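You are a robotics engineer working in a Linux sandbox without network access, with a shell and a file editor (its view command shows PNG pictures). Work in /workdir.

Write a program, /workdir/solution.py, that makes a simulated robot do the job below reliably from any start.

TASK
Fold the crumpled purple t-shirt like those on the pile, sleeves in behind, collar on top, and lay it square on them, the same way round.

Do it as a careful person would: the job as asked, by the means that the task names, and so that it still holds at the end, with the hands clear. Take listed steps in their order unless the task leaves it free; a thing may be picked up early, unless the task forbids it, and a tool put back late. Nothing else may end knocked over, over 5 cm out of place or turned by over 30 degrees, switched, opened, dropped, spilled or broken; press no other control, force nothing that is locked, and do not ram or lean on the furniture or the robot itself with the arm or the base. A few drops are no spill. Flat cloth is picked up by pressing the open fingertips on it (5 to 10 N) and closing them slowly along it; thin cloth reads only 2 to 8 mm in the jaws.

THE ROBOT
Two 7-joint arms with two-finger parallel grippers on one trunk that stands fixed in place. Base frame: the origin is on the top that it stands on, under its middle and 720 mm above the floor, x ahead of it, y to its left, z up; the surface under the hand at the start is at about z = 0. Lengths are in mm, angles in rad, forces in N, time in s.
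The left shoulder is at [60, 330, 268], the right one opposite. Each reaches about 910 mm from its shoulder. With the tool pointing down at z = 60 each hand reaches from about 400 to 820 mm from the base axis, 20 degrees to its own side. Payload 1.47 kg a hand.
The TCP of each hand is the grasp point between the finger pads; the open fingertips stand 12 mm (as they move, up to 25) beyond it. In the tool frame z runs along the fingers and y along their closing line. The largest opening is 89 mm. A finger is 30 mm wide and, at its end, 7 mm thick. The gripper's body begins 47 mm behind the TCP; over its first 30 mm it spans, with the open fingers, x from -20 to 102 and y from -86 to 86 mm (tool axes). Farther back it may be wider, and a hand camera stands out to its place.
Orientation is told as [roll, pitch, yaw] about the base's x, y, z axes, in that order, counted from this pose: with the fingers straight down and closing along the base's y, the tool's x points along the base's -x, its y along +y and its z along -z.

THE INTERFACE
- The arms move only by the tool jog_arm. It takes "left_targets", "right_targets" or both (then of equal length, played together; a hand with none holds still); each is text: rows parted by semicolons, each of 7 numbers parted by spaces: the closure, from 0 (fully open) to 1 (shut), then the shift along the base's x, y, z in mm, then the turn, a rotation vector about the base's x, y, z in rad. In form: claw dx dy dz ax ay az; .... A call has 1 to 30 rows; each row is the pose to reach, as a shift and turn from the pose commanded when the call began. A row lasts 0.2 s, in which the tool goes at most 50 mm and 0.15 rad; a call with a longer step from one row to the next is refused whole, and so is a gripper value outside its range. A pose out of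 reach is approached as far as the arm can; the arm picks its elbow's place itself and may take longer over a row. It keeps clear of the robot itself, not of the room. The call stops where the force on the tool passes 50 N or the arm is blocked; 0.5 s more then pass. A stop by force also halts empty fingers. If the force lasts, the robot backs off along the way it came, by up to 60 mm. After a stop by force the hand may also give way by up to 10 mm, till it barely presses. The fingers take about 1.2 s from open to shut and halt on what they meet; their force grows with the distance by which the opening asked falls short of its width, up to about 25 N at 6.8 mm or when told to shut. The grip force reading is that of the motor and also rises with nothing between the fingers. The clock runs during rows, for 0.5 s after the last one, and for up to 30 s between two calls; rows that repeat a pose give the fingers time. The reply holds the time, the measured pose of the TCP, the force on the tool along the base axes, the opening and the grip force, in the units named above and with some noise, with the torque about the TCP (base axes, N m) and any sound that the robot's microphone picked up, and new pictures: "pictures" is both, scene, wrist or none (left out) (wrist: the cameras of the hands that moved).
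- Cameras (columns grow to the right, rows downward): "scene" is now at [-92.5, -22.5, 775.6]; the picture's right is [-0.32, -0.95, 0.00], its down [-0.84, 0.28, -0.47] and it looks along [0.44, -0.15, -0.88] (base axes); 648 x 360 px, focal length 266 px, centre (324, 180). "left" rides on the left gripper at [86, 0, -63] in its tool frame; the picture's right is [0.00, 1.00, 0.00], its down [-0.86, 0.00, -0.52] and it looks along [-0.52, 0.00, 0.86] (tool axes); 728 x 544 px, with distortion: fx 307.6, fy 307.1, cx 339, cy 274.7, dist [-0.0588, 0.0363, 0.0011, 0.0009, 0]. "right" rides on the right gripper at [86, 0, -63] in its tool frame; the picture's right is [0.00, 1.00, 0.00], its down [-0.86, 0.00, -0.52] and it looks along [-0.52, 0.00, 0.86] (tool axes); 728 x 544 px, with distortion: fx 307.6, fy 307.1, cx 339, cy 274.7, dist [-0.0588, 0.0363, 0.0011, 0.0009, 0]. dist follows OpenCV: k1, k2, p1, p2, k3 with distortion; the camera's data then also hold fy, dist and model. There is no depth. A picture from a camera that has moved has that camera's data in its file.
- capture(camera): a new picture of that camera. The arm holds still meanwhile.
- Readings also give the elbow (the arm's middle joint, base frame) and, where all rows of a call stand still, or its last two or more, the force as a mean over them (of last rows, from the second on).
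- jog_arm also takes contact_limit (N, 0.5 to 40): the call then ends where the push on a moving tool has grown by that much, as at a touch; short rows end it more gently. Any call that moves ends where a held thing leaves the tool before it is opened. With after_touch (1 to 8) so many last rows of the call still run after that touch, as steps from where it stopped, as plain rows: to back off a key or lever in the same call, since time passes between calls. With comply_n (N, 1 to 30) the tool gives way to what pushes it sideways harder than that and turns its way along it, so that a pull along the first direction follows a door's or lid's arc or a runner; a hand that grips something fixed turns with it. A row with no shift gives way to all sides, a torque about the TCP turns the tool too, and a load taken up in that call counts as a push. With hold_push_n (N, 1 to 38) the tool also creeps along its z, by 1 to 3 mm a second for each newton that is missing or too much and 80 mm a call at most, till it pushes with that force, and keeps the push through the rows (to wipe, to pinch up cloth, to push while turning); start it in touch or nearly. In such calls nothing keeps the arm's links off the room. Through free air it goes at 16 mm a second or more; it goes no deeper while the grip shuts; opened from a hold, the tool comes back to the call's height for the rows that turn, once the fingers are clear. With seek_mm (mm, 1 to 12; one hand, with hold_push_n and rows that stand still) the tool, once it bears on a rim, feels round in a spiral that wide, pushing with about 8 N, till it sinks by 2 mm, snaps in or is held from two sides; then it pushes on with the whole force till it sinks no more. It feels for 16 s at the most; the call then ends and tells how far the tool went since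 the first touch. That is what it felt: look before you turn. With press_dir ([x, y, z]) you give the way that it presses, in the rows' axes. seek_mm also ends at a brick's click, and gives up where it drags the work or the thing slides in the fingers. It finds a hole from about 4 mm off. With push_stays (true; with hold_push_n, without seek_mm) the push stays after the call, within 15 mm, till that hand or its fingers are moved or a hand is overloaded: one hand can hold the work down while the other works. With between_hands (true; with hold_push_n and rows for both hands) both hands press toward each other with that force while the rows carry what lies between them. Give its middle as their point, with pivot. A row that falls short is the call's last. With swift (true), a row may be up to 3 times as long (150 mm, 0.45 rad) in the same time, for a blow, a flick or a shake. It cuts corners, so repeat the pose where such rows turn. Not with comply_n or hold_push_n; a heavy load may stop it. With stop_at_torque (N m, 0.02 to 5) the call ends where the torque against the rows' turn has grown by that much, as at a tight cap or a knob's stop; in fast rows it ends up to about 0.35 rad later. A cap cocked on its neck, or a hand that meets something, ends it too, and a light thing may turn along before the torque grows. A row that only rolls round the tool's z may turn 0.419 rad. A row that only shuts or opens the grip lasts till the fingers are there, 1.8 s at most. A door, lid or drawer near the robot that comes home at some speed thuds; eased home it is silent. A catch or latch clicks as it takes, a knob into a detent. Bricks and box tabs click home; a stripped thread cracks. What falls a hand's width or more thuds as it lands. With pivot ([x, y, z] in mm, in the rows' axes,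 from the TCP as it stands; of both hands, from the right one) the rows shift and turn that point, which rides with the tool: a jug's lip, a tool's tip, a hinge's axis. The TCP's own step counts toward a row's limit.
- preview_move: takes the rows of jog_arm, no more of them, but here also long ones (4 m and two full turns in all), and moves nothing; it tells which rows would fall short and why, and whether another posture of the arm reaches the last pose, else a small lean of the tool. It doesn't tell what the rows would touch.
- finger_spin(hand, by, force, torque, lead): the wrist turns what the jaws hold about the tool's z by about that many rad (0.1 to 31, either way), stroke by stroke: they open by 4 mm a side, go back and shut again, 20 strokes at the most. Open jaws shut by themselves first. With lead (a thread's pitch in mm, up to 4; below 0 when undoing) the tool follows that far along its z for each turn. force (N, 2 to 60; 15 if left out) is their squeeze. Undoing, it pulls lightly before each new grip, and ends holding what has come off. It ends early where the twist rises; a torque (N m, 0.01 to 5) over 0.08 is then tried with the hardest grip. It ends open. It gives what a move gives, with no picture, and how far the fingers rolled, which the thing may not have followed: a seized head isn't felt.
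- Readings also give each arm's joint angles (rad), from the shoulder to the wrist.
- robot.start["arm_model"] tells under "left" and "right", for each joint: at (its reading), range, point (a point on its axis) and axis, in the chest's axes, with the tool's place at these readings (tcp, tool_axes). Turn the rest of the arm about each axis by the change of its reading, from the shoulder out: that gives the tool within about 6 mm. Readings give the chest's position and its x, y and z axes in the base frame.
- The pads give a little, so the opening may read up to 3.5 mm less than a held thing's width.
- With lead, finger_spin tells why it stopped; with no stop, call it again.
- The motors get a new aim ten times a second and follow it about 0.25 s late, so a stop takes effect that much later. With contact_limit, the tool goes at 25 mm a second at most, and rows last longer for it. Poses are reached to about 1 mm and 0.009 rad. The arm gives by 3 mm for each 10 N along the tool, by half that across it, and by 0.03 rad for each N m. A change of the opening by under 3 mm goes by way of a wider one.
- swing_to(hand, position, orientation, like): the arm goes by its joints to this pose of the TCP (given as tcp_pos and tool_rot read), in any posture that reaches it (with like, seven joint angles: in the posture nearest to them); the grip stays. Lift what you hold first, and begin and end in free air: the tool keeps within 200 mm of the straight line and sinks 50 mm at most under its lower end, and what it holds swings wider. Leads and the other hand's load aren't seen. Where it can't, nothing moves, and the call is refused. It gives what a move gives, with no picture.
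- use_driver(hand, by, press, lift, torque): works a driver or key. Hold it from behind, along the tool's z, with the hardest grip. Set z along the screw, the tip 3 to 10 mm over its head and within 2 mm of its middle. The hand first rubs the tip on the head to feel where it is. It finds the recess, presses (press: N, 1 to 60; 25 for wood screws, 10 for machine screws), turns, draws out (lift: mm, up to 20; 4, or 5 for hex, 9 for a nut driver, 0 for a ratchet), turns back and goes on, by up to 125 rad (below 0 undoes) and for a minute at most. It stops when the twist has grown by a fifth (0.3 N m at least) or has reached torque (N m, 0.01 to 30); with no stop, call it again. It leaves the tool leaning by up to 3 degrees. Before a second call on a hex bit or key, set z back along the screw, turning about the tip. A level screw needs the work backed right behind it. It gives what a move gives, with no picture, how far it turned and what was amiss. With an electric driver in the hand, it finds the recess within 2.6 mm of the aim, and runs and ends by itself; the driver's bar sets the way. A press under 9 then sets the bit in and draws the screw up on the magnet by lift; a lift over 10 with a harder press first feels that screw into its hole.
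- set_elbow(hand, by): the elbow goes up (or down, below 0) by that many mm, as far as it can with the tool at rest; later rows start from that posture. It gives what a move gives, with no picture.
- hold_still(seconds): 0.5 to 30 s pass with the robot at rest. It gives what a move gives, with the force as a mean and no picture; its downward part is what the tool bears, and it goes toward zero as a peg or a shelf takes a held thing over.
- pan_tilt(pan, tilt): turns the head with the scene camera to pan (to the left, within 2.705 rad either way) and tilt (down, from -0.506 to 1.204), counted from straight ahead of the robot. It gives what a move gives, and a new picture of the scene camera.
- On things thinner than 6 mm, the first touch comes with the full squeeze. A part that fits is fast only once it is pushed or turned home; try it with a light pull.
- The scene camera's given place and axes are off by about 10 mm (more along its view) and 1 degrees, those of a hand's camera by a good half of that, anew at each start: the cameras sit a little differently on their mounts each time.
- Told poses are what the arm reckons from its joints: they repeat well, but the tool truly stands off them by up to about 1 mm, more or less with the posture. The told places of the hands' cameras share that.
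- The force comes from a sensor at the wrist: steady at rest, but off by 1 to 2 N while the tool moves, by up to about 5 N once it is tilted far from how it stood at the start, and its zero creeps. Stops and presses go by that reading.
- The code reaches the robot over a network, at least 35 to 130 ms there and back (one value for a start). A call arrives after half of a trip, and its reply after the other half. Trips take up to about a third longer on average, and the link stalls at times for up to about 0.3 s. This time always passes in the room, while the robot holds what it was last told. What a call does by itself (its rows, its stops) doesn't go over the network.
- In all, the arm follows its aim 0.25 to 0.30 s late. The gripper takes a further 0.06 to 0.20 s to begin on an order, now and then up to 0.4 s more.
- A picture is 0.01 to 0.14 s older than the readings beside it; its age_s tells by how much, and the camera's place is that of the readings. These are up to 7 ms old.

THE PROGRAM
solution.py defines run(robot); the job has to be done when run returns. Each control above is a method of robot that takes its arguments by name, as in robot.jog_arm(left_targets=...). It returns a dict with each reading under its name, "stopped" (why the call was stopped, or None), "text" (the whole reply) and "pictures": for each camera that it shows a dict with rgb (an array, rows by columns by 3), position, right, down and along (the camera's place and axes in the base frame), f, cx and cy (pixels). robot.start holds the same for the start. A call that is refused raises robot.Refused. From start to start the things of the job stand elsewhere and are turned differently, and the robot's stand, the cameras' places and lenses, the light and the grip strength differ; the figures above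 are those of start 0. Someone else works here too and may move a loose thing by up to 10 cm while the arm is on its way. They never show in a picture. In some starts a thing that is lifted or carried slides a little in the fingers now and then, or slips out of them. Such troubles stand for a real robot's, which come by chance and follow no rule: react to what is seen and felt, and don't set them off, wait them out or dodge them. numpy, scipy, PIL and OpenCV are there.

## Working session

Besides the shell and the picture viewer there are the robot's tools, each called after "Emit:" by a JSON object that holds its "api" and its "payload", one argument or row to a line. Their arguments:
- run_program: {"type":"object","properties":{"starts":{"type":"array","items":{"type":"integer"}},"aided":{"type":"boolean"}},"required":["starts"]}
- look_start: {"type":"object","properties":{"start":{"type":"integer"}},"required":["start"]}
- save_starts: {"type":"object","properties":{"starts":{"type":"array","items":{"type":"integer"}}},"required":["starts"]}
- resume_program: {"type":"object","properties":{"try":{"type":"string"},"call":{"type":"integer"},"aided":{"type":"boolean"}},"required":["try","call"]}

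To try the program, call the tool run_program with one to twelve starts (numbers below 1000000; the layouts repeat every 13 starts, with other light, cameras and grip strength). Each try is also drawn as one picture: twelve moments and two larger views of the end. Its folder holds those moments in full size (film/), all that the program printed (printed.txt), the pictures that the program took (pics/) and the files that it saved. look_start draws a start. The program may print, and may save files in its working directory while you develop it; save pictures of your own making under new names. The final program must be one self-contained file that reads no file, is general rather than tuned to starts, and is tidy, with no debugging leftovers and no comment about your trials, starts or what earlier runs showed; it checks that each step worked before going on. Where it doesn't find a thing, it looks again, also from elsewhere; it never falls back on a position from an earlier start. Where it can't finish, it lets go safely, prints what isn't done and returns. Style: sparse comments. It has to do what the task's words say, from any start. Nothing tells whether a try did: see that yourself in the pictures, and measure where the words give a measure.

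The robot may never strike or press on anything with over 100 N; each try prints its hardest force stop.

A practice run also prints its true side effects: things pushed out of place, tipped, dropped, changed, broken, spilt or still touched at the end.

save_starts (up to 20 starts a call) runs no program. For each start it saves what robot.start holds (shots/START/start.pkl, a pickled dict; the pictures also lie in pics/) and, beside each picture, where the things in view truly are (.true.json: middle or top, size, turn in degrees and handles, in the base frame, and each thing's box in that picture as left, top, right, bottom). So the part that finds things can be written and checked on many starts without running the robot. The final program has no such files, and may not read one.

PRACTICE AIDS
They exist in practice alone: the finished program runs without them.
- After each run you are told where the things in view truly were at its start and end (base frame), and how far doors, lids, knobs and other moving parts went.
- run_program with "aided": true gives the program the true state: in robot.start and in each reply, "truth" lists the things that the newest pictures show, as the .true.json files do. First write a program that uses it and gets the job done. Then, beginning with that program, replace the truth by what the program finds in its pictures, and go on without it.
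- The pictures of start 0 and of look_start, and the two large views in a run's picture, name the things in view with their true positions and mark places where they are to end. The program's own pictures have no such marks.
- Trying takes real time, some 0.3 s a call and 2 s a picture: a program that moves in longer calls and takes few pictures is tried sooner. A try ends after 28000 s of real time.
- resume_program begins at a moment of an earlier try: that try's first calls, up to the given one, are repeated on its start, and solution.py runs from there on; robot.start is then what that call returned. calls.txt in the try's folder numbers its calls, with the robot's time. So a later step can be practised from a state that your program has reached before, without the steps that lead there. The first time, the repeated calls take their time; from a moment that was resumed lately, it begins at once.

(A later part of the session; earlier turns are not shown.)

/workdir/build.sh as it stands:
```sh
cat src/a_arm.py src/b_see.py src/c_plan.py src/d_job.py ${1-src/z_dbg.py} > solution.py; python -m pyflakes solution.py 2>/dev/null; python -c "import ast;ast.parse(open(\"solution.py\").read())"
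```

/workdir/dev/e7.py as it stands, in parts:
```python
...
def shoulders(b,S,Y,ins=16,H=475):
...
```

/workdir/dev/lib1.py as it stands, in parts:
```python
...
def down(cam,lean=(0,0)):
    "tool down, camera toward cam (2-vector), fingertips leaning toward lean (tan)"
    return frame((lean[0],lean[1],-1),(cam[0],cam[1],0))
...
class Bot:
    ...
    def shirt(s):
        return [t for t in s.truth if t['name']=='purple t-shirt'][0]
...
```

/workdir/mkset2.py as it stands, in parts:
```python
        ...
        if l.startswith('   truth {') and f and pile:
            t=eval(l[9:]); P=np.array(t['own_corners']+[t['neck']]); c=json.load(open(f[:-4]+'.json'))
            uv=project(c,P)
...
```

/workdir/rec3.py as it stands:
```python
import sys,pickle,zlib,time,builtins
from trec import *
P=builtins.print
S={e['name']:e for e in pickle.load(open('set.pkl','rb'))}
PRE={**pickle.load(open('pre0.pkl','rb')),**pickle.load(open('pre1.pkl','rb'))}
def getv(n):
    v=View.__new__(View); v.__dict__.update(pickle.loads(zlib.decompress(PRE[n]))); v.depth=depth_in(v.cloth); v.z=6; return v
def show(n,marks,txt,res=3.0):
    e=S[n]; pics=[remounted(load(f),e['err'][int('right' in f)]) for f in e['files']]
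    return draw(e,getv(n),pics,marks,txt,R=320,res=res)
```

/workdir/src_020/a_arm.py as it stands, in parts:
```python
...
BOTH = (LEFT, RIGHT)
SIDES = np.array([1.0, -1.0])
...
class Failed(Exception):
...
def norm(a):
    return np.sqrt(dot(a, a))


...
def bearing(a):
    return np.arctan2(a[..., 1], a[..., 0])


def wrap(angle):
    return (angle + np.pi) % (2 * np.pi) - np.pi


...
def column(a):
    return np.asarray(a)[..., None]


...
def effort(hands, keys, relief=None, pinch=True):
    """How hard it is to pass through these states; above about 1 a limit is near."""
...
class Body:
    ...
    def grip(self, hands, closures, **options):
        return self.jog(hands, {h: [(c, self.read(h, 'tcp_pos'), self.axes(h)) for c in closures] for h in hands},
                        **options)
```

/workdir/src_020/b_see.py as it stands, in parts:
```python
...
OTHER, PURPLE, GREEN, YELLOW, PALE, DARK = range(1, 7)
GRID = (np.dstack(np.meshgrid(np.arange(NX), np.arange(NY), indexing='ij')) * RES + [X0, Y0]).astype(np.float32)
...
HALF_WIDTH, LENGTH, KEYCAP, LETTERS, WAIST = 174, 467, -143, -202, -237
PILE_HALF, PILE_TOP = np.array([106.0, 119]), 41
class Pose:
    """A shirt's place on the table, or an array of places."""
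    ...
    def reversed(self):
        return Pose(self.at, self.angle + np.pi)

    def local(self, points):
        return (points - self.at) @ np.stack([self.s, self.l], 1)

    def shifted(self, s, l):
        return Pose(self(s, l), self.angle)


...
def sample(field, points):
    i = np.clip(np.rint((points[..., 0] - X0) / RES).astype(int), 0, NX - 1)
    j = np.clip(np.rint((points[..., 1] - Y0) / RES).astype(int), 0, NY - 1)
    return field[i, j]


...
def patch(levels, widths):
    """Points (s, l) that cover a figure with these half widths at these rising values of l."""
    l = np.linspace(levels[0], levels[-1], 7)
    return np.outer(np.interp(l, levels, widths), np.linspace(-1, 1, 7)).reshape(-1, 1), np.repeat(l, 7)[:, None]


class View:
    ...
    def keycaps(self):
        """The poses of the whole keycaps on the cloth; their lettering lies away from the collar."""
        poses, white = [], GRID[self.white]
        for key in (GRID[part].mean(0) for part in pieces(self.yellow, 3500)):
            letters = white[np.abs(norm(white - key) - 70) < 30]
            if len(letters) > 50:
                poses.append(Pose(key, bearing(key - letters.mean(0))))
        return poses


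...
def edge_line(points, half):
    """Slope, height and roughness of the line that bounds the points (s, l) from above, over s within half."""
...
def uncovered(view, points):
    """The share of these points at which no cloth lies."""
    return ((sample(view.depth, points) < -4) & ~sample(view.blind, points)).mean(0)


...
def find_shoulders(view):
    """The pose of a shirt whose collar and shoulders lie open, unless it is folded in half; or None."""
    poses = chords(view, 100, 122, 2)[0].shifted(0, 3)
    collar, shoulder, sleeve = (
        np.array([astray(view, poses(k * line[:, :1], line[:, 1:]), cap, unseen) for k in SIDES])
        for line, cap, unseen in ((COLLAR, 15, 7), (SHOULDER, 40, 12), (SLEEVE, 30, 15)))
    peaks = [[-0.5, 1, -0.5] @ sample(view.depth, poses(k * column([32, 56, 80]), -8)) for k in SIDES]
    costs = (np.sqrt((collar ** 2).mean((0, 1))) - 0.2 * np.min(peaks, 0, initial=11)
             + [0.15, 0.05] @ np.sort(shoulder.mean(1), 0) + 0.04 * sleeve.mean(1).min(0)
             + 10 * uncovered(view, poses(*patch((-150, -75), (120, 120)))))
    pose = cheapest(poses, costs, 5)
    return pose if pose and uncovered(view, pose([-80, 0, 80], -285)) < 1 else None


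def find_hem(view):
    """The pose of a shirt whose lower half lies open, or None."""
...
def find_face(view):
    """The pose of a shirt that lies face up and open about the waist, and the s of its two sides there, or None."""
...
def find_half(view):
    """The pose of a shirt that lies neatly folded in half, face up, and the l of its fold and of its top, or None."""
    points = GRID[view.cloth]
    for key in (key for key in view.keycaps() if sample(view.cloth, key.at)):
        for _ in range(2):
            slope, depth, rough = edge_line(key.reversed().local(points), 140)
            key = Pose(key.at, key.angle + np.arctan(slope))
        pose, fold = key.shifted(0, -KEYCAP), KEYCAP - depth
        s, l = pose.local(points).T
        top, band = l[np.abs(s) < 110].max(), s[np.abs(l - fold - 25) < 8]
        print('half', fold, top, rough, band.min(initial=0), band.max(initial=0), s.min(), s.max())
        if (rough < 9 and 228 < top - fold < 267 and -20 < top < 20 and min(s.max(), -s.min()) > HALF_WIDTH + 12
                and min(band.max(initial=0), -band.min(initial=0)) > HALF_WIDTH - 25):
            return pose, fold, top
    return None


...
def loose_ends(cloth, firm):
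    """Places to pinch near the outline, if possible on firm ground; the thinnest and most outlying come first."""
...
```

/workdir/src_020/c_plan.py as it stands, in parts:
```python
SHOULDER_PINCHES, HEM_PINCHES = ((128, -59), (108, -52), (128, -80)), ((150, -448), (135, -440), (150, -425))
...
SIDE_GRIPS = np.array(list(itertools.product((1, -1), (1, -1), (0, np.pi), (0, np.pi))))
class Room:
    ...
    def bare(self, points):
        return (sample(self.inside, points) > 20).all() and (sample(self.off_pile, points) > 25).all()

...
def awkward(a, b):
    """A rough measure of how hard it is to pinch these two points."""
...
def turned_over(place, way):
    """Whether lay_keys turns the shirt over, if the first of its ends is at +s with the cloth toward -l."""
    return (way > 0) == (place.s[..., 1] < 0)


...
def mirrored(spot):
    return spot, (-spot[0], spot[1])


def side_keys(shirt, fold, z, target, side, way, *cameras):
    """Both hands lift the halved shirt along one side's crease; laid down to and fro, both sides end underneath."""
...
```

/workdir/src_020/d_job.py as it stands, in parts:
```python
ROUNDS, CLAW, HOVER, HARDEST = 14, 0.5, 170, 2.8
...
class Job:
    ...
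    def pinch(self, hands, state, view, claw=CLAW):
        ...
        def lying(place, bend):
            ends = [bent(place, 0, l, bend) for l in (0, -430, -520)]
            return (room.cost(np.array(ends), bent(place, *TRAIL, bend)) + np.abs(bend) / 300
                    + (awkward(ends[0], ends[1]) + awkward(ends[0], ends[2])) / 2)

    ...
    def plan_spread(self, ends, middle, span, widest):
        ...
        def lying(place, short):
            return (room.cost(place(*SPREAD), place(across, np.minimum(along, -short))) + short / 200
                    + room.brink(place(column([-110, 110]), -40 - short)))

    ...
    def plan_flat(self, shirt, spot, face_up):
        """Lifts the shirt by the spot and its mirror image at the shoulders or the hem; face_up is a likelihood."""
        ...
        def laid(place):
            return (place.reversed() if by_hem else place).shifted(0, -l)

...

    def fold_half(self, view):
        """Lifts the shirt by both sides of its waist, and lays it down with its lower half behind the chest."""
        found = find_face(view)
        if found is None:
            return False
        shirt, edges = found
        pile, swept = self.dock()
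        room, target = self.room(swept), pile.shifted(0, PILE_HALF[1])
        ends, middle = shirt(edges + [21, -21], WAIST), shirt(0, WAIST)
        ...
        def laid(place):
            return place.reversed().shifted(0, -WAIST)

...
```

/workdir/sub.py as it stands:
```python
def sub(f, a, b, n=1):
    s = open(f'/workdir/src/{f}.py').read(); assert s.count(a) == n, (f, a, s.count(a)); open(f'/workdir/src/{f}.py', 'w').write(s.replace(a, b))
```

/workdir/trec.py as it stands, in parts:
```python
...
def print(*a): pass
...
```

```bash
cd /workdir && cat > waist.py <<'E'
from rec3 import *
names=[n for n in S if n[:2] in('16','19','20')]
for a,b in zip(names,names[1:]):
    if S[b]['after']!='fold_half' or a not in PRE or b not in PRE: continue
    v,w=getv(a),getv(b); f=find_face(v); hem=find_hem(v)
    if f is None: P(a,'no face'); continue
    pose,edges=f; H=pose.local(np.array(S[a]['truth']['own_corners'])[:2,:2]); H=H[np.argsort(H[:,0])]
    pts=GRID[w.cloth]; res=''
    for key in w.keycaps():
        if not sample(w.cloth,key.at): continue
        a0=key.angle
        for _ in range(2):
            slope,depth,rough=edge_line(key.reversed().local(pts),140); key=Pose(key.at,key.angle+np.arctan(slope))
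        s,l=key.shifted(0,-KEYCAP).local(pts).T; H2=key.shifted(0,-KEYCAP).local(np.array(S[b]['truth']['own_corners'])[:2,:2])
        res=f'fold {KEYCAP-depth:.0f} top {l[np.abs(s)<110].max():.0f} skew {np.degrees(wrap(key.angle-a0)):.0f} neck {key.shifted(0,-KEYCAP).local(np.array(S[b]["truth"]["neck"][:2])).round()} hems {H2[np.argsort(H2[:,0]),1].round()}'
    P(a.ljust(11),S[a]['after'].ljust(8),'H',H.round().tolist(),'hem',hem and (pose.local(hem(0,WAIST)).round().tolist(),round(float(np.degrees(wrap(hem.angle-pose.angle))))),res)
E
python waist.py
```

```text
16s0 107    flatten  H [[-172.0, -470.0], [166.0, -471.0]] hem ([15.0, -249.0], 2) fold -262 top 8 skew -0 neck [ 0. -2.] hems [-91. -68.]
16s1 100    flatten  H [[-166.0, -443.0], [174.0, -425.0]] hem ([2.0, -229.0], 4) fold -258 top 3 skew -6 neck [-10. -16.] hems [-48. -56.]
16s11 71    flatten  H [[-165.0, -468.0], [154.0, -481.0]] hem ([3.0, -250.0], -2) fold -265 top -0 skew 5 neck [ 12. -10.] hems [-80. -70.]
16s11 139   flatten  H [[-169.0, -480.0], [167.0, -465.0]] hem ([-3.0, -256.0], 1) fold -262 top 0 skew -1 neck [ -1. -10.] hems [-75. -75.]
16s12 108   flatten  H [[-135.0, -460.0], [143.0, -431.0]] hem None fold -266 top 7 skew -1 neck [ 4. -3.] hems [-81. -92.]
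16s12 173   flatten  H [[-159.0, -442.0], [173.0, -445.0]] hem ([10.0, -228.0], 2) fold -256 top -1 skew -2 neck [ -6. -16.] hems [-41. -58.]
16s2 101    flatten  H [[-166.0, -482.0], [160.0, -476.0]] hem ([-3.0, -261.0], 0) fold -254 top 1 skew -1 neck [ -6. -11.] hems [-62. -74.]
16s4 124    flatten  H [[-161.0, -445.0], [162.0, -421.0]] hem None fold -273 top 4 skew 1 neck [  3. -12.] hems [-66. -91.]
16s4 167    flatten  H [[-150.0, -451.0], [161.0, -453.0]] hem None fold -266 top 10 skew 1 neck [ 3. -8.] hems [-75. -88.]
16s5 107    flatten  H [[-143.0, -470.0], [128.0, -461.0]] hem None fold -262 top 3 skew -1 neck [ 0. -8.] hems [-87. -75.]
16s5 174    flatten  H [[-146.0, -483.0], [166.0, -425.0]] hem ([-40.0, -221.0], 13) fold -252 top 1 skew -3 neck [-14. -15.] hems [-31. -35.]
16s7 102    flatten  H [[-171.0, -478.0], [165.0, -475.0]] hem ([3.0, -258.0], -1) fold -261 top 2 skew 1 neck [ 0. -7.] hems [-61. -72.]
16s8 97     flatten  H [[-126.0, -457.0], [158.0, -465.0]] hem None fold -259 top 7 skew -2 neck [-3. -6.] hems [-66. -93.]
16s8 154    flatten  H [[-167.0, -431.0], [145.0, -459.0]] hem None fold -256 top 2 skew 0 neck [  2. -11.] hems [-44. -72.]
16s9 102    flatten  H [[-165.0, -479.0], [168.0, -478.0]] hem ([2.0, -253.0], 0) fold -267 top -1 skew -1 neck [  5. -15.] hems [-87. -76.]
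16s9 142    spread   H [[-163.0, -465.0], [160.0, -467.0]] hem ([-1.0, -246.0], -1) fold -255 top 4 skew 0 neck [10. -5.] hems [-62. -63.]
19s15 104   flatten  H [[-173.0, -432.0], [146.0, -492.0]] hem ([25.0, -245.0], -10) fold -249 top 14 skew 8 neck [18. -9.] hems [-73. -25.]
19s15 180   spread   H [[-178.0, -469.0], [160.0, -483.0]] hem ([-4.0, -247.0], -1) fold -241 top 9 skew -0 neck [  1. -12.] hems [-50. -24.]
19s17 96    flatten  H [[-139.0, -486.0], [181.0, -452.0]] hem ([-4.0, -249.0], 9) fold -243 top 11 skew -8 neck [-16. -10.] hems [ -5. -36.]
19s18 104   flatten  H [[-95.0, -496.0], [197.0, -441.0]] hem None fold -241 top 12 skew -8 neck [-19.  -8.] hems [-21. -82.]
19s19 108   flatten  H [[-175.0, -416.0], [173.0, -419.0]] hem ([11.0, -219.0], -1) fold -238 top 9 skew -0 neck [ 5. -7.] hems [ -5. -23.]
19s20 96    flatten  H [[-180.0, -440.0], [138.0, -490.0]] hem ([17.0, -243.0], -10) fold -253 top 9 skew 8 neck [ 18. -12.] hems [-84. -71.]
19s21 74 no face
19s24 101   flatten  H [[-179.0, -446.0], [160.0, -443.0]] hem ([-9.0, -233.0], 1) fold -234 top 17 skew 1 neck [ 0. -8.] hems [10. 10.]
19s3 137 no face
20s155 243  spread   H [[-164.0, -455.0], [164.0, -471.0]] hem ([10.0, -241.0], -4) fold -248 top 6 skew 4 neck [13. -8.] hems [-51. -30.]
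20s22 76    spread   H [[-163.0, -477.0], [175.0, -466.0]] hem ([-6.0, -247.0], 2) fold -245 top 5 skew -1 neck [-1. -5.] hems [-14. -25.]
20s26 93    flatten  H [[-166.0, -427.0], [154.0, -444.0]] hem ([9.0, -229.0], -3) fold -232 top 20 skew 4 neck [ 13. -12.] hems [ 4. -8.]
20s26 135   spread   H [[-161.0, -479.0], [184.0, -470.0]] hem ([5.0, -252.0], 2) fold -244 top 12 skew -2 neck [-7. -3.] hems [ -3. -70.]
20s27 101   flatten  H [[-167.0, -463.0], [154.0, -474.0]] hem ([2.0, -251.0], -1) fold -242 top 6 skew 1 neck [  4. -13.] hems [-19. -34.]
20s29 129   spread   H [[-142.0, -362.0], [128.0, -457.0]] hem None fold -277 top 6 skew 9 neck [ 27. -15.] hems [-148. -101.]
20s29 169   spread   H [[-166.0, -419.0], [134.0, -402.0]] hem ([-9.0, -203.0], 5) fold -263 top 5 skew 1 neck [ 8. -7.] hems [-64. -60.]
20s31 102   flatten  H [[-170.0, -463.0], [133.0, -462.0]] hem None fold -243 top 6 skew 6 neck [ 22. -12.] hems [-67. -14.]
20s32 98    flatten  H [[-167.0, -433.0], [156.0, -430.0]] hem ([8.0, -232.0], -1) fold -239 top 12 skew -3 neck [ -6. -13.] hems [ -5. -46.]
20s34 92    flatten  H [[-102.0, -474.0], [174.0, -462.0]] hem None fold -249 top 8 skew -2 neck [ 5. -9.] hems [-29. -63.]
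20s34 222   flatten  H [[-168.0, -481.0], [169.0, -429.0]] hem None fold -265 top -2 skew -0 neck [ -9. -23.] hems [ -81. -101.]
20s36 135   flatten  H [[-155.0, -444.0], [107.0, -457.0]] hem None fold -240 top 10 skew -4 neck [ -3. -15.] hems [-59. -61.]
20s37 220   flatten  H [[-158.0, -472.0], [179.0, -472.0]] hem ([19.0, -247.0], -1) fold -248 top 1 skew -0 neck [  1. -10.] hems [-70. -70.]
20s42 251   flatten  H [[-127.0, -428.0], [100.0, -461.0]] hem None fold -242 top 5 skew 2 neck [  4. -11.] hems [-46. -47.]
20s49 136   flatten  H [[-153.0, -441.0], [82.0, -473.0]] hem None fold -244 top 1 skew 3 neck [  8. -13.] hems [-69. -56.]
```

```bash
cd /workdir && cat > shoul.py <<'E'
from rec3 import *
names=[n for n in S if n[:2] in('16','19','20')]+['']*2
for a,b,c in zip(names,names[1:],names[2:]):
    if a not in PRE: continue
    v=getv(a); sh=find_shoulders(v)
    if sh is None: continue
    t=S[a]['truth']; C=sh.local(np.array(t['own_corners'])[:,:2]); N=sh.local(np.array(t['neck'][:2]))
    H=C[:2][np.argsort(C[:2,1])]; k=np.sign(H[0,0])
    Sl=C[2:]*[k,1]; Sl=Sl[np.argsort(Sl[:,0])]
    d=sample(v.depth,sh(k*np.array([-128,-105,-90,90,105,128]),np.array([-59,-48,-40,-40,-48,-59])))
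    P(a.ljust(11),S[a]['after'].ljust(9),'N',N.round(),'H',(H*[k,1]).round().tolist(),'S',Sl.round().tolist(),d.round(),'->',b and S[b]['after'],c and S[c]['after'])
E
python shoul.py
```

```text
16s11 139   flatten   N [  2. -13.] H [[162.0, -483.0], [-173.0, -463.0]] S [[-224.0, -119.0], [258.0, -116.0]] [30. 26. 22. 17. 18. 20.] -> fold_half spread
16s12 80    spread    N [ -3. -15.] H [[191.0, -425.0], [126.0, -129.0]] S [[-218.0, -80.0], [250.0, -116.0]] [15. 15. 14. 14. 16. 18.] -> flatten fold_half
16s12 108   flatten   N [-1. -9.] H [[141.0, -476.0], [-137.0, -446.0]] S [[-236.0, -139.0], [199.0, -156.0]] [21. 19. 16. 13. 15. 22.] -> fold_half spread
16s12 173   flatten   N [  1. -14.] H [[164.0, -445.0], [-168.0, -437.0]] S [[-255.0, -114.0], [204.0, -95.0]] [16. 16. 18. 22. 23. 21.] -> fold_half 
16s2 101    flatten   N [ -4. -21.] H [[167.0, -477.0], [-158.0, -473.0]] S [[-179.0, -86.0], [165.0, -86.0]] [25. 26. 22. 19. 20. 18.] -> fold_half 
16s4 100    flatten   N [  2. -20.] H [[172.0, -493.0], [-167.0, -468.0]] S [[-185.0, -138.0], [194.0, -151.0]] [22. 20. 19. 21. 22. 24.] -> flatten fold_half
16s5 79     spread    N [  0. -13.] H [[176.0, -466.0], [83.0, -234.0]] S [[-263.0, -121.0], [260.0, -119.0]] [17. 17. 17. 14. 17. 15.] -> flatten fold_half
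16s5 107    flatten   N [ -1. -16.] H [[122.0, -478.0], [-147.0, -450.0]] S [[-232.0, -128.0], [212.0, -134.0]] [25. 18. 18. 18. 20. 25.] -> fold_half spread
16s5 174    flatten   N [ -0. -13.] H [[145.0, -476.0], [-168.0, -424.0]] S [[-224.0, -104.0], [243.0, -110.0]] [10. 17. 22. 20. 20. 18.] -> fold_half 
16s7 102    flatten   N [ -1. -13.] H [[166.0, -481.0], [-170.0, -475.0]] S [[-252.0, -102.0], [261.0, -114.0]] [26. 24. 20. 21. 20. 21.] -> fold_half spread
16s7 177    spread    N [ -3. -15.] H [[205.0, -425.0], [153.0, -121.0]] S [[-217.0, -78.0], [269.0, -104.0]] [21. 22. 20. 23. 28. 30.] ->  trail
16s8 74     spread    N [  1. -12.] H [[177.0, -410.0], [73.0, -251.0]] S [[-201.0, -118.0], [267.0, -105.0]] [19. 19. 19. 19. 22. 24.] -> flatten fold_half
16s8 97     flatten   N [  3. -12.] H [[158.0, -468.0], [-126.0, -461.0]] S [[-207.0, -133.0], [233.0, -138.0]] [17. 18. 16. 16. 14. 18.] -> fold_half spread
16s8 114    fold_half N [  1. -13.] H [[138.0, -102.0], [-140.0, -71.0]] S [[-186.0, -135.0], [192.0, -152.0]] [18. 18. 18. 20. 22. 24.] -> spread flatten
16s8 154    flatten   N [-11. -10.] H [[137.0, -455.0], [-174.0, -421.0]] S [[-215.0, -73.0], [243.0, -108.0]] [16. 18. 18. 19. 19. 18.] -> fold_half 
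16s8 171    fold_half N [  1. -15.] H [[137.0, -73.0], [-170.0, -52.0]] S [[-206.0, -135.0], [179.0, -135.0]] [21. 15. 16. 18. 18. 20.] ->  trail
19s10 116   spread    N [  0. -11.] H [[147.0, -443.0], [89.0, -181.0]] S [[-149.0, -139.0], [254.0, -120.0]] [-60. -36. -20.  18.  19.  25.] ->  trail
19s10 171   spread    N [-3. -7.] H [[66.0, -362.0], [80.0, -216.0]] S [[-217.0, -127.0], [248.0, -118.0]] [ 8. 10. 11. 14. 18. 18.] -> spread trail
19s13 100   spread    N [  2. -12.] H [[166.0, -395.0], [151.0, -105.0]] S [[-225.0, -84.0], [270.0, -104.0]] [16. 17. 19. 20. 23. 23.] -> trail spread
19s13 138   spread    N [ -2. -16.] H [[174.0, -355.0], [197.0, -265.0]] S [[-139.0, -64.0], [269.0, -100.0]] [12. 14. 15. 19. 22. 24.] -> spread trail
19s13 212   spread    N [  2. -12.] H [[201.0, -413.0], [152.0, -109.0]] S [[-183.0, -23.0], [264.0, -125.0]] [21. 20. 20. 13. 15. 15.] -> flatten 
19s15 76    spread    N [  3. -14.] H [[172.0, -411.0], [94.0, -130.0]] S [[-253.0, -105.0], [261.0, -109.0]] [17. 16. 13. 15. 17. 19.] -> flatten fold_half
19s15 104   flatten   N [  1. -18.] H [[187.0, -481.0], [-137.0, -467.0]] S [[-216.0, -126.0], [191.0, -136.0]] [24. 19. 16. 13. 17. 28.] -> fold_half flatten
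19s15 141   flatten   N [  2. -14.] H [[58.0, -359.0], [118.0, -42.0]] S [[-164.0, -123.0], [194.0, -122.0]] [18. 18. 17. 25. 30. 37.] -> flatten spread
19s15 157   flatten   N [ -0. -13.] H [[70.0, -361.0], [114.0, -40.0]] S [[-189.0, -122.0], [175.0, -114.0]] [15. 15. 16. 25. 30. 39.] -> spread fold_half
19s17 96    flatten   N [  0. -16.] H [[156.0, -473.0], [-165.0, -471.0]] S [[-168.0, -95.0], [239.0, -108.0]] [16. 18. 18. 19. 20. 23.] -> fold_half 
19s18 79    spread    N [  0. -13.] H [[172.0, -457.0], [83.0, -244.0]] S [[-260.0, -117.0], [264.0, -110.0]] [19. 20. 16. 17. 20. 22.] -> flatten fold_half
19s18 104   flatten   N [ -3. -14.] H [[134.0, -473.0], [-163.0, -460.0]] S [[-201.0, -101.0], [140.0, -130.0]] [27. 20. 20. 17. 17. 23.] -> fold_half 
19s18 150             N [  0. -17.] H [[192.0, -115.0], [-77.0, -7.0]] S [[32.0, -142.0], [232.0, -140.0]] [-26. -10.  -2.  22.  22.  25.] -> trail trail
19s20 50    trail     N [  1. -18.] H [[178.0, -157.0], [35.0, -51.0]] S [[-260.0, -108.0], [214.0, -40.0]] [24. 21. 20. 25. 36. 48.] -> spread flatten
19s20 73    spread    N [ -0. -17.] H [[197.0, -377.0], [75.0, -98.0]] S [[-254.0, -109.0], [258.0, -100.0]] [14. 13. 12. 14. 15. 18.] -> flatten fold_half
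19s21 74    spread    N [  1. -12.] H [[192.0, -424.0], [90.0, -243.0]] S [[-192.0, -123.0], [265.0, -110.0]] [16. 17. 18. 16. 19. 22.] -> fold_half trail
19s21 93    fold_half N [ -1. -16.] H [[175.0, -82.0], [-88.0, -16.0]] S [[-141.0, -145.0], [205.0, -139.0]] [10. 13. 17. 20. 22. 24.] -> trail trail
19s23 133   spread    N [  2. -14.] H [[96.0, -361.0], [93.0, -152.0]] S [[-244.0, -107.0], [262.0, -123.0]] [13. 14. 13. 13. 15. 12.] -> trail spread
19s23 171   spread    N [  2. -11.] H [[128.0, -411.0], [83.0, -170.0]] S [[-165.0, -138.0], [256.0, -122.0]] [ 3. 18. 18. 16. 16. 16.] ->  trail
19s23 233   spread    N [ -1. -11.] H [[115.0, -416.0], [115.0, -176.0]] S [[-226.0, -111.0], [260.0, -125.0]] [17. 14. 13. 15. 16. 16.] -> spread 
19s24 101   flatten   N [  2. -13.] H [[183.0, -442.0], [-156.0, -439.0]] S [[-216.0, -105.0], [172.0, -88.0]] [19. 20. 20. 19. 21. 20.] -> fold_half 
20s155 78   spread    N [ -3. -12.] H [[145.0, -463.0], [133.0, -153.0]] S [[-213.0, -58.0], [252.0, -137.0]] [34. 31. 26. 13. 14. 14.] -> flatten spread
20s27 101   flatten   N [-1. -8.] H [[130.0, -472.0], [-191.0, -454.0]] S [[-257.0, -71.0], [178.0, -100.0]] [26. 25. 21. 13.  7. -7.] -> fold_half 
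20s29 148   fold_half N [ -1. -15.] H [[218.0, -184.0], [-79.0, -89.0]] S [[-144.0, -150.0], [236.0, -99.0]] [ 13.  18.  17.  11.  -3. -18.] -> spread fold_half
20s29 220   spread    N [ 99. -35.] H [[166.0, -228.0], [58.0, -11.0]] S [[-237.0, -139.0], [173.0, -57.0]] [ 7.  6.  7. 15. 19. 22.] -> flatten spread
20s31 80    spread    N [  3. -10.] H [[182.0, -449.0], [107.0, -214.0]] S [[-248.0, -121.0], [267.0, -111.0]] [16. 16. 16. 20. 22. 24.] -> flatten fold_half
20s31 102   flatten   N [  1. -11.] H [[147.0, -472.0], [-155.0, -442.0]] S [[-189.0, -154.0], [190.0, -128.0]] [21. 21. 20. 16. 17. 23.] -> fold_half 
20s34 72    spread    N [  2. -14.] H [[184.0, -434.0], [92.0, -235.0]] S [[-171.0, -134.0], [258.0, -129.0]] [16. 15. 16. 15. 17. 16.] -> flatten fold_half
20s34 92    flatten   N [  1. -14.] H [[105.0, -479.0], [-169.0, -446.0]] S [[-243.0, -127.0], [179.0, -155.0]] [33. 28. 22. 14. 11. 19.] -> fold_half trail
20s34 202   spread    N [  2. -14.] H [[187.0, -372.0], [148.0, -133.0]] S [[-171.0, -64.0], [261.0, -115.0]] [10. 13. 15. 22. 25. 24.] -> flatten fold_half
20s36 116   spread    N [ 0. -9.] H [[110.0, -408.0], [77.0, -198.0]] S [[-218.0, -69.0], [252.0, -125.0]] [20. 24. 22. 21. 22. 20.] -> flatten fold_half
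20s36 150   fold_half N [  2. -22.] H [[167.0, -87.0], [-146.0, -50.0]] S [[-172.0, -134.0], [166.0, -133.0]] [28. 29. 28. 14. 16. 14.] -> flatten flatten
20s36 173   flatten   N [  2. -21.] H [[110.0, -68.0], [-141.0, -56.0]] S [[-181.0, -129.0], [219.0, -137.0]] [25. 22. 22. 20. 22. 31.] -> flatten spread
20s36 200   flatten   N [ -1. -22.] H [[118.0, -74.0], [-139.0, -55.0]] S [[-197.0, -128.0], [205.0, -135.0]] [29. 24. 23. 17. 16. 21.] -> spread trail
20s37 71    spread    N [ -1. -17.] H [[219.0, -373.0], [142.0, -54.0]] S [[-234.0, -92.0], [260.0, -127.0]] [16. 17. 17. 12. 16. 16.] -> flatten spread
20s37 122   spread    N [  0. -14.] H [[204.0, -443.0], [220.0, -126.0]] S [[-148.0, -61.0], [256.0, -112.0]] [24. 20. 18. 18. 19. 18.] -> flatten trail
20s37 179   spread    N [  0. -17.] H [[173.0, -465.0], [169.0, -160.0]] S [[-178.0, -35.0], [264.0, -120.0]] [30. 24. 20. 14. 16. 22.] -> flatten flatten
20s37 220   flatten   N [ -1. -13.] H [[167.0, -480.0], [-169.0, -472.0]] S [[-155.0, -94.0], [203.0, -146.0]] [20. 20. 20. 18. 21. 22.] -> fold_half 
20s42 128   spread    N [  4. -10.] H [[182.0, -392.0], [105.0, -177.0]] S [[-170.0, -42.0], [264.0, -126.0]] [18. 14. 14. 17. 18. 18.] -> flatten trail
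20s42 199   spread    N [  0. -11.] H [[191.0, -367.0], [153.0, -101.0]] S [[-155.0, -94.0], [249.0, -136.0]] [ 3. 20. 20. 20. 18. 16.] -> trail spread
20s42 233   spread    N [ -1. -11.] H [[160.0, -385.0], [107.0, -138.0]] S [[-198.0, -120.0], [265.0, -118.0]] [10. 22. 21. 18. 20. 19.] -> flatten fold_half
20s42 251   flatten   N [ -2. -13.] H [[119.0, -444.0], [-109.0, -430.0]] S [[-185.0, -120.0], [213.0, -149.0]] [24. 21. 19. 19. 20. 20.] -> fold_half 
20s42 269   fold_half N [ -0. -17.] H [[118.0, -53.0], [-197.0, -51.0]] S [[-217.0, -89.0], [149.0, -95.0]] [35. 31. 28. 20. 21. 20.] ->  make_room
20s49 115   spread    N [ -0. -13.] H [[123.0, -403.0], [86.0, -212.0]] S [[-218.0, -108.0], [260.0, -115.0]] [13. 14. 16. 16. 16. 20.] -> flatten fold_half
20s49 136   flatten   N [ -0. -15.] H [[106.0, -457.0], [-131.0, -452.0]] S [[-155.0, -135.0], [243.0, -120.0]] [25. 20. 19. 19. 20. 24.] -> fold_half 
```

```bash
cd /workdir && cat sub.py && python - <<'E'
from sub import sub
sub('b_see','''                poses.append(Pose(key, bearing(key - letters.mean(0))))
        return poses
''','''                poses.append(Pose(key, bearing(key - letters.mean(0))))
        return [pose for pose in poses if sample(self.cloth, pose.at)]
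''')
sub('b_see','''    return pose if pose and uncovered(view, pose([-80, 0, 80], -285)) < 1 else None
''','''    strips = np.linspace(-130, 130, 7), column(np.linspace(-150, -290, 15))
    return pose if pose and (uncovered(view, pose(*strips)) == 0).sum() > 1 else None
''')
sub('b_see','''    for key in (key for key in view.keycaps() if sample(view.cloth, key.at)):
        for _ in range(2):
            slope, depth, rough = edge_line(key.reversed().local(points), 140)
            key = Pose(key.at, key.angle + np.arctan(slope))
        pose, fold = key.shifted(0, -KEYCAP), KEYCAP - depth
        s, l = pose.local(points).T
        top, band = l[np.abs(s) < 110].max(), s[np.abs(l - fold - 25) < 8]
        print('half', fold, top, rough, band.min(initial=0), band.max(initial=0), s.min(), s.max())
        if (rough < 9 and 228 < top - fold < 267 and -20 < top < 20 and min(s.max(), -s.min()) > HALF_WIDTH + 12
                and min(band.max(initial=0), -band.min(initial=0)) > HALF_WIDTH - 25):
            return pose, fold, top
''','''    for key in view.keycaps():
        pose = key
        for _ in range(2):
            slope, depth, rough = edge_line(pose.reversed().local(points), 140)
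            pose = Pose(key.at, pose.angle + np.arctan(slope))
        skew, fold = wrap(pose.angle - key.angle), KEYCAP - depth
        pose = pose.shifted(80 * skew, -KEYCAP)
        s, l = pose.local(points).T
        top, band = l[np.abs(s) < 110].max(), s[np.abs(l - fold - 25) < 8]
        print('half', fold, top, rough, skew, band.min(initial=0), band.max(initial=0), s.min(), s.max())
        if (rough < 11 and abs(skew) < 0.2 and 228 < top - fold < 265 and abs(top) < 19
                and min(band.max(initial=0), -band.min(initial=0)) > HALF_WIDTH - 30):
            return pose, fold, top
''')
E
cat > half.py <<'E'
from rec3 import *
import trec
names=[n for n in S if n in PRE]+['']*2
for a,b in zip(names,names[1:]):
    if not a: continue
    v=getv(a); log=[]; trec.print=lambda *x: log.append(np.round(x[1:],2).tolist())
    h=find_half(v); sh=find_shoulders(v); t=S[a]['truth']; far=norm(np.array(t['own_corners'])[:2]-t['neck']).max()
    if h or S[a]['after']=='fold_half' or (sh and far<400): P(a.ljust(11),S[a]['after'].ljust(10),'HALF' if h else '    ','SHOULDERS' if sh else '',round(far),log)
E
python half.py
```

```text
def sub(f, a, b, n=1):
    s = open(f'/workdir/src/{f}.py').read(); assert s.count(a) == n, (f, a, s.count(a)); open(f'/workdir/src/{f}.py', 'w').write(s.replace(a, b))
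16s0 124    fold_half        192 [[-262.19, 7.71, 3.14, -0.01, -174.67, 181.89, -220.14, 244.64]]
16s1 118    fold_half  HALF  185 [[-257.77, 2.58, 1.37, -0.11, -160.15, 199.86, -247.11, 232.88]]
16s11 91    fold_half        201 [[-265.34, -0.16, 4.84, 0.09, -184.65, 169.36, -238.55, 213.55]]
16s11 157   fold_half  HALF  178 [[-262.27, 0.02, 6.17, -0.01, -172.6, 182.73, -212.54, 227.57]]
16s12 127   fold_half        182 [[-265.68, 7.42, 2.75, -0.01, -161.39, 170.98, -223.2, 218.78]]
16s12 192   fold_half  HALF  181 [[-255.74, -1.11, 1.35, -0.04, -165.0, 199.47, -222.32, 260.21]]
16s2 118    fold_half  HALF  182 [[-254.37, 1.01, 2.39, -0.01, -177.64, 176.11, -215.43, 214.36]]
16s4 142    fold_half        188 [[-273.16, 3.88, 2.6, 0.03, -177.41, 181.06, -267.37, 219.62]]
16s4 185    fold_half        179 [[-266.26, 9.84, 1.85, 0.01, -172.12, 190.92, -202.23, 219.08]]
16s5 127    fold_half        177 [[-262.02, 3.33, 2.16, -0.01, -169.47, 181.25, -232.0, 225.9]]
16s5 192    fold_half  HALF  192 [[-252.11, 1.11, 1.16, -0.05, -169.96, 194.67, -212.39, 234.21]]
16s7 121    fold_half  HALF  173 [[-261.21, 1.82, 4.84, 0.01, -180.54, 178.83, -222.99, 218.34]]
16s8 114    fold_half        163 [[-259.31, 6.92, 4.32, -0.04, -168.64, 186.31, -215.3, 214.91]]
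16s8 171    fold_half  HALF  175 [[-255.75, 2.18, 3.2, 0.0, -173.42, 173.71, -228.92, 213.95]]
16s9 119    fold_half        191 [[-267.12, -0.83, 2.14, -0.01, -172.59, 182.41, -210.07, 219.85]]
16s9 160    fold_half  HALF  198 [[-255.45, 4.27, 2.33, 0.0, -181.31, 182.17, -219.37, 221.39]]
19s10 171   spread          SHOULDERS 381 []
19s13 138   spread          SHOULDERS 380 []
19s15 122   fold_half  HALF  231 [[-248.77, 13.59, 1.5, 0.14, -193.1, 169.7, -250.58, 206.12]]
19s15 141   flatten         SHOULDERS 350 [[-329.78, 22.71, 87.33, -0.41, -62.18, 169.23, -176.94, 241.81]]
19s15 157   flatten         SHOULDERS 354 [[-316.3, 34.76, 20.8, -0.55, -94.13, 220.1, -161.29, 240.88]]
19s15 197   fold_half  HALF  180 [[-241.33, 8.8, 2.47, -0.0, -176.85, 183.24, -229.52, 224.4]]
19s17 115   fold_half  HALF  189 [[-242.68, 11.13, 1.19, -0.13, -160.91, 198.35, -209.22, 240.23]]
19s18 123   fold_half  HALF  215 [[-241.07, 12.08, 1.9, -0.14, -172.13, 197.94, -197.29, 242.06]]
19s19 125   fold_half  HALF  180 [[-238.33, 8.68, 1.71, -0.0, -179.74, 180.7, -229.12, 214.99]]
19s20 114   fold_half  HALF  231 [[-253.09, 8.95, 2.58, 0.15, -195.9, 163.34, -257.1, 192.83]]
19s20 133              HALF  231 [[-255.9, -3.24, 4.03, 0.13, -193.83, 161.23, -257.23, 194.25]]
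19s21 93    fold_half  HALF  188 [[-248.0, 3.87, 2.68, -0.11, -157.56, 191.75, -187.43, 229.7]]
19s23 133   spread          SHOULDERS 371 []
19s24 117   fold_half  HALF  184 [[-233.55, 17.09, 0.81, 0.01, -180.99, 191.3, -223.75, 219.93]]
19s3 153    fold_half  HALF  191 [[-249.15, -0.07, 2.24, 0.05, -182.64, 187.9, -222.3, 207.72]]
20s155 260  fold_half  HALF  197 [[-247.55, 6.35, 0.63, 0.07, -185.49, 167.48, -241.32, 209.06]]
20s22 95    fold_half  HALF  176 [[-245.21, 5.21, 1.2, -0.01, -177.62, 186.0, -215.93, 228.01]]
20s26 111   fold_half        200 [[-232.38, 20.46, 1.43, 0.06, -187.75, 216.16, -221.93, 249.04]]
20s26 153   fold_half  HALF  193 [[-244.1, 12.26, 1.61, -0.04, -173.63, 187.04, -222.04, 227.17]]
20s27 119   fold_half  HALF  167 [[-241.99, 6.35, 1.08, 0.01, -176.68, 176.94, -259.29, 223.34]]
20s29 148   fold_half       SHOULDERS 275 [[-276.72, 5.94, 3.36, 0.15, -204.67, 167.57, -248.58, 195.32]]
20s29 186   fold_half        206 [[-262.63, 5.49, 1.96, 0.02, -185.36, 180.2, -234.98, 242.7]]
20s29 220   spread          SHOULDERS 334 []
20s31 121   fold_half  HALF  216 [[-243.4, 6.09, 1.81, 0.11, -187.82, 182.56, -230.69, 196.38]]
20s32 116   fold_half  HALF  173 [[-238.73, 12.19, 1.46, -0.06, -171.54, 184.66, -196.72, 211.48]]
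20s34 108   fold_half  HALF  179 [[-249.03, 7.99, 2.87, -0.04, -174.73, 193.4, -205.08, 224.15]]
20s34 239   fold_half  HALF  189 [[-265.12, -2.02, 5.73, -0.0, -161.08, 171.76, -196.04, 216.16]]
20s36 150   fold_half  HALF  178 [[-240.43, 10.05, 6.52, -0.07, -167.5, 189.78, -180.23, 223.66]]
20s36 173   flatten    HALF  148 [[-257.07, 0.5, 8.19, -0.13, -159.75, 207.42, -180.75, 245.61]]
20s36 200   flatten    HALF  142 [[-258.23, -3.31, 8.21, -0.08, -166.08, 197.61, -195.11, 235.23]]
20s37 238   fold_half  HALF  189 [[-247.74, 1.09, 4.1, -0.0, -177.08, 182.0, -210.63, 229.32]]
20s42 269   fold_half  HALF SHOULDERS 200 [[-241.57, 4.54, 7.95, 0.03, -191.55, 163.95, -224.74, 209.85]]
20s49 152   fold_half  HALF  225 [[-243.79, 0.52, 8.38, 0.05, -193.95, 193.33, -250.38, 195.13]]
15s10 109   ?               SHOULDERS 399 []
15s12 110   ?          HALF  202 [[-223.81, 7.75, 1.86, -0.14, -152.5, 196.55, -199.39, 226.06]]
15s3 294    ?               SHOULDERS 178 []
15s4 248    ?          HALF  178 [[-224.87, 5.37, 1.59, 0.04, -182.69, 171.27, -239.08, 219.56]]
15s5 329    ?               SHOULDERS 358 []
```

```bash
cd /workdir && python - <<'E'
from sub import sub
sub('c_plan','''SHOULDER_PINCHES, HEM_PINCHES = ((128, -59), (108, -52), (128, -80)), ((150, -448), (135, -440), (150, -425))
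WAIST_PINCH, SIDE_PINCH = (153, WAIST), 110''','''SHOULDER_PINCHES, HEM_PINCHES = ((130, -58), (100, -46), (128, -80)), ((150, -448), (135, -440), (150, -425))
WAIST_PINCH, SIDE_PINCH, SIDE_TOP = (153, WAIST), 110, -48''')
sub('c_plan','''def side_keys(shirt, fold, z, target, side, way, *cameras):''','''def side_keys(shirt, fold, top, target, side, way, *cameras):''')
sub('c_plan','''pose(side * s, -48), pose''','''pose(side * s, top), pose''')
sub('c_plan','''((SIDE_PINCH, z), (90, z + 100), (0, PILE_TOP + 400, 1))''','''((SIDE_PINCH, 0), (90, 100), (0, PILE_TOP + 400, 1))''')
sub('c_plan','''side_keys(target, WAIST, 0, target''','''side_keys(target, WAIST, SIDE_TOP, target''')
sub('d_job','''side_keys(laid(place), WAIST, 0, target''','''side_keys(laid(place), WAIST, SIDE_TOP, target''')
sub('d_job','''        costs = effort(BOTH, side_keys(shirt, fold, 0, target, *SIDE_GRIPS.T), self.room().relief)
        print('side', costs)
        if costs.min() > HARDEST + 1:
            return False
        keys = side_keys(shirt, fold, 0, target, *SIDE_GRIPS[costs.argmin()])
        self.pinch(BOTH, keys[0], view, 0.4)
        self.expected = None
''','''        s, l = shirt.local(GRID[view.cloth]).T
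        edges = np.array([l[np.abs(s - side * SIDE_PINCH) < 4].max() for side in SIDE_GRIPS[:, 0]])
        # The upper pinch has to reach the hem as well, which ends the lower the longer the fold is.
        tops = np.minimum(edges - 19, SIDE_TOP + 1.5 * min(fold + 250, 0)) - 16 * self.missed
        costs = effort(BOTH, side_keys(shirt, fold, tops, target, *SIDE_GRIPS.T), self.room().relief)
        print('side', tops[costs.argmin()], costs)
        if costs.min() > HARDEST + 1:
            return False
        keys = side_keys(shirt, fold, tops[costs.argmin()], target, *SIDE_GRIPS[costs.argmin()])
        least, self.missed = THINNEST if self.missed else 4.6, True
        self.pinch(BOTH, keys[0], view, 0.4, least)
        self.expected, self.missed = None, False
''')
sub('d_job','''ROUNDS, CLAW, HOVER, HARDEST = 14, 0.5, 170, 2.8''','''ROUNDS, CLAW, THINNEST, HOVER, HARDEST = 20, 0.5, 1.2, 170, 2.8''')
sub('d_job','''self.on_pile = self.trailed = False''','''self.on_pile = self.trailed = self.missed = False
        self.last_step = None''')
sub('d_job','''def pinch(self, hands, state, view, claw=CLAW):''','''def pinch(self, hands, state, view, claw=CLAW, least=THINNEST):''')
sub('d_job','''for h in hands) < 1.2:
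            raise Failed('a pinch came up empty')''','''for h in hands) < least:
            raise Failed('a pinch caught too little cloth')''')
sub('d_job','''                            tries[:rank] = 0
''','''                            tries[:rank], self.last_step = 0, step
''')
sub('d_job','(self.flatten, 3), (self.spread, 2),','(self.flatten, 3), (self.spread, 3),')
# flatten
sub('d_job','''    def plan_flat(self, shirt, spot, face_up):
        """Lifts the shirt by the spot and its mirror image at the shoulders or the hem; face_up is a likelihood."""
        room, (s, l) = self.room(), spot
        by_hem = l < WAIST
        ends = [shirt(*spot) for spot in mirrored(spot)][::-1 if by_hem else 1]
''','''    def plan_flat(self, shirt, spots, face_up):
        """Lifts the shirt by two spots (s, l) at its shoulders or its hem; face_up is a likelihood."""
        room, s, l = self.room(), norm(spots[0] - spots[1]) / 2, spots[:, 1].mean()
        by_hem = l < WAIST
        ends = shirt(*spots.T)[::-1 if by_hem else 1]
''')
sub('d_job','''        if shoulders:
            key = sample(view.kind == YELLOW, shoulders(*patch((KEYCAP - 25, KEYCAP + 35), (30, 30)))).mean()
            options.append((shoulders, SHOULDER_PINCHES, float(key > 0.1)))
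''','''        if shoulders and self.last_step != self.fold_half:
            key = sample(view.kind == YELLOW, shoulders(*patch((KEYCAP - 25, KEYCAP + 35), (30, 30)))).mean()
            # Where a side is folded over, its shoulder is free only near the neck.
            folded = uncovered(view, shoulders(column([110, 130]) * SIDES, -260)) > 0
            options.append((shoulders, [SHOULDER_PINCHES[int(skip):] for skip in folded], float(key > 0.1)))
''')
sub('d_job','''options.append((hem, HEM_PINCHES, 1 if''','''options.append((hem, [HEM_PINCHES] * 2, 1 if''')
sub('d_job','''        for shirt, spots, face_up in options:
            usable = [(s, l) for s, l in spots if room.bare(shirt(s * SIDES, l))]
            plans += [self.plan_flat(shirt, spot, face_up) for spot in usable[:1]]
''','''        for shirt, choices, face_up in options:
            usable = [[(k * s, l) for s, l in spots if room.bare(shirt(k * s, l))] for k, spots in zip(SIDES, choices)]
            if all(usable):
                plans.append(self.plan_flat(shirt, np.array([spots[0] for spots in usable]), face_up))
''')
# spread
sub('d_job','''    def plan_spread(self, ends, middle, span, widest):''','''    def plan_spread(self, ends, middle, span, widest, keep_face):''')
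sub('d_job','''            return (lying(place, short) + 1.5 * np.max(efforts, 0)
''','''            return (lying(place, short) + 1.5 * np.max(efforts, 0) + 2.5 * keep_face * turned_over(place, grip[0])
''')
sub('d_job','''        """Lifts the shirt by two far ends, draws it taut and lays it down."""
        middle, room = GRID[view.cloth].mean(0).astype(float), self.room()
        pairs = [ends for ends in itertools.combinations(loose_ends(view.cloth, room.firm), 2)
                 if norm(ends[0] - ends[1]) > 350 and not all(map(self.was_held, ends))]
        for ends in sorted(pairs, key=lambda e: 30 * awkward(*e) - norm(e[0] - e[1]))[:2]:
            span = 0.97 * norm(ends[0] - ends[1])
            widest = max(span, min(span + 130, 545))
            place, keys_for = self.plan_spread(ends, middle, span, widest)
''','''        """Lifts the shirt by two far ends, if possible by its sleeves, draws it taut and lays it down."""
        middle, room, pairs = GRID[view.cloth].mean(0).astype(float), self.room(), []
        chests = view.keycaps()[:1]
        for ends in itertools.permutations(loose_ends(view.cloth, room.firm), 2):
            spots = [chest.local(np.array(ends)) for chest in chests]
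            sleeves = any((np.abs(spot - [[250, 15], [-250, 15]]) < [110, 80]).all() for spot in spots)
            span = 0.97 * norm(ends[0] - ends[1])
            if (sleeves or span > 340 and ends[0][1] > ends[1][1]) and not all(map(self.was_held, ends)):
                pairs.append((30 * awkward(*ends) - span - 250 * sleeves, ends, span, sleeves))
        for _, ends, span, sleeves in sorted(pairs, key=lambda pair: pair[0])[:2]:
            widest = max(span, min(span + 130, 545))
            place, keys_for = self.plan_spread(ends, middle, span, widest, sleeves)
''')
sub('b_see','''    return max(np.max(edges), min(keys, default=9))''','''    size = np.abs(np.ptp(pile.local(points), axis=0) - 2 * PILE_HALF - 5).max() / 25
    return max(np.max(edges), size, min(keys, default=9))''')
E
grep -n "keycaps" src/*.py; cat wall.sh; ls
```

```text
src/b_see.py:195:    def keycaps(self):
src/b_see.py:196:        """The poses of the whole keycaps on the cloth; their lettering lies away from the collar."""
src/b_see.py:244:    fits = [match(view.field(), shape, key.shifted(0, 28), 24, 0.3, 5) for key in view.keycaps()]
src/b_see.py:319:    for key in view.keycaps():
src/b_see.py:355:            for key in view.keycaps()]
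src/d_job.py:226:        chests = view.keycaps()[:1]
sh build.sh; (python world.py a.png ${1-0 1 2 3 4 5} > /tmp/o1 2>&1 &  python world.py b.png ${2-7 8 9 10 11 12} > /tmp/o2 2>&1; wait); cat /tmp/o1 /tmp/o2 | sed 's/\[[^]]*\] -\?[0-9]* \[[^]]*\]//g; s/search/S/g; s/ground/g/g; s/np.float[0-9]*//g; s/side \[[^]]*\]//g; s/DID \([a-z_]*\) [0-9. ]*/\1 /g; s/Traceback.*line/TB/'
python -c "
import cv2,numpy as np
cv2.imwrite('v/c.png',np.vstack([cv2.imread('v/a.png'),cv2.imread('v/b.png')]))"
big.py
build.sh
dev
dry5.py
dry7.py
dry8.py
dry9.py
ex
ex.sh
fake.py
fin.py
gaps.py
half.py
hmap.py
lg.sh
mkset.py
mkset2.py
mont.py
pics
pinches.py
pre.py
pre0.pkl
pre1.pkl
rec3.py
rec4.py
rounds.py
runs
set.pkl
shots
shoul.py
sides.py
solution.py
src
src_015
src_016
src_019
src_020
start0
sub.py
summ.sh
t1.py
t2.py
t3.py
t4.py
tcal.py
tcal2.py
tcal3.py
tools.py
trec.py
trec2.py
troom.py
troom2.py
tsee.py
tv.py
v
waist.py
wall.sh
world.py
```

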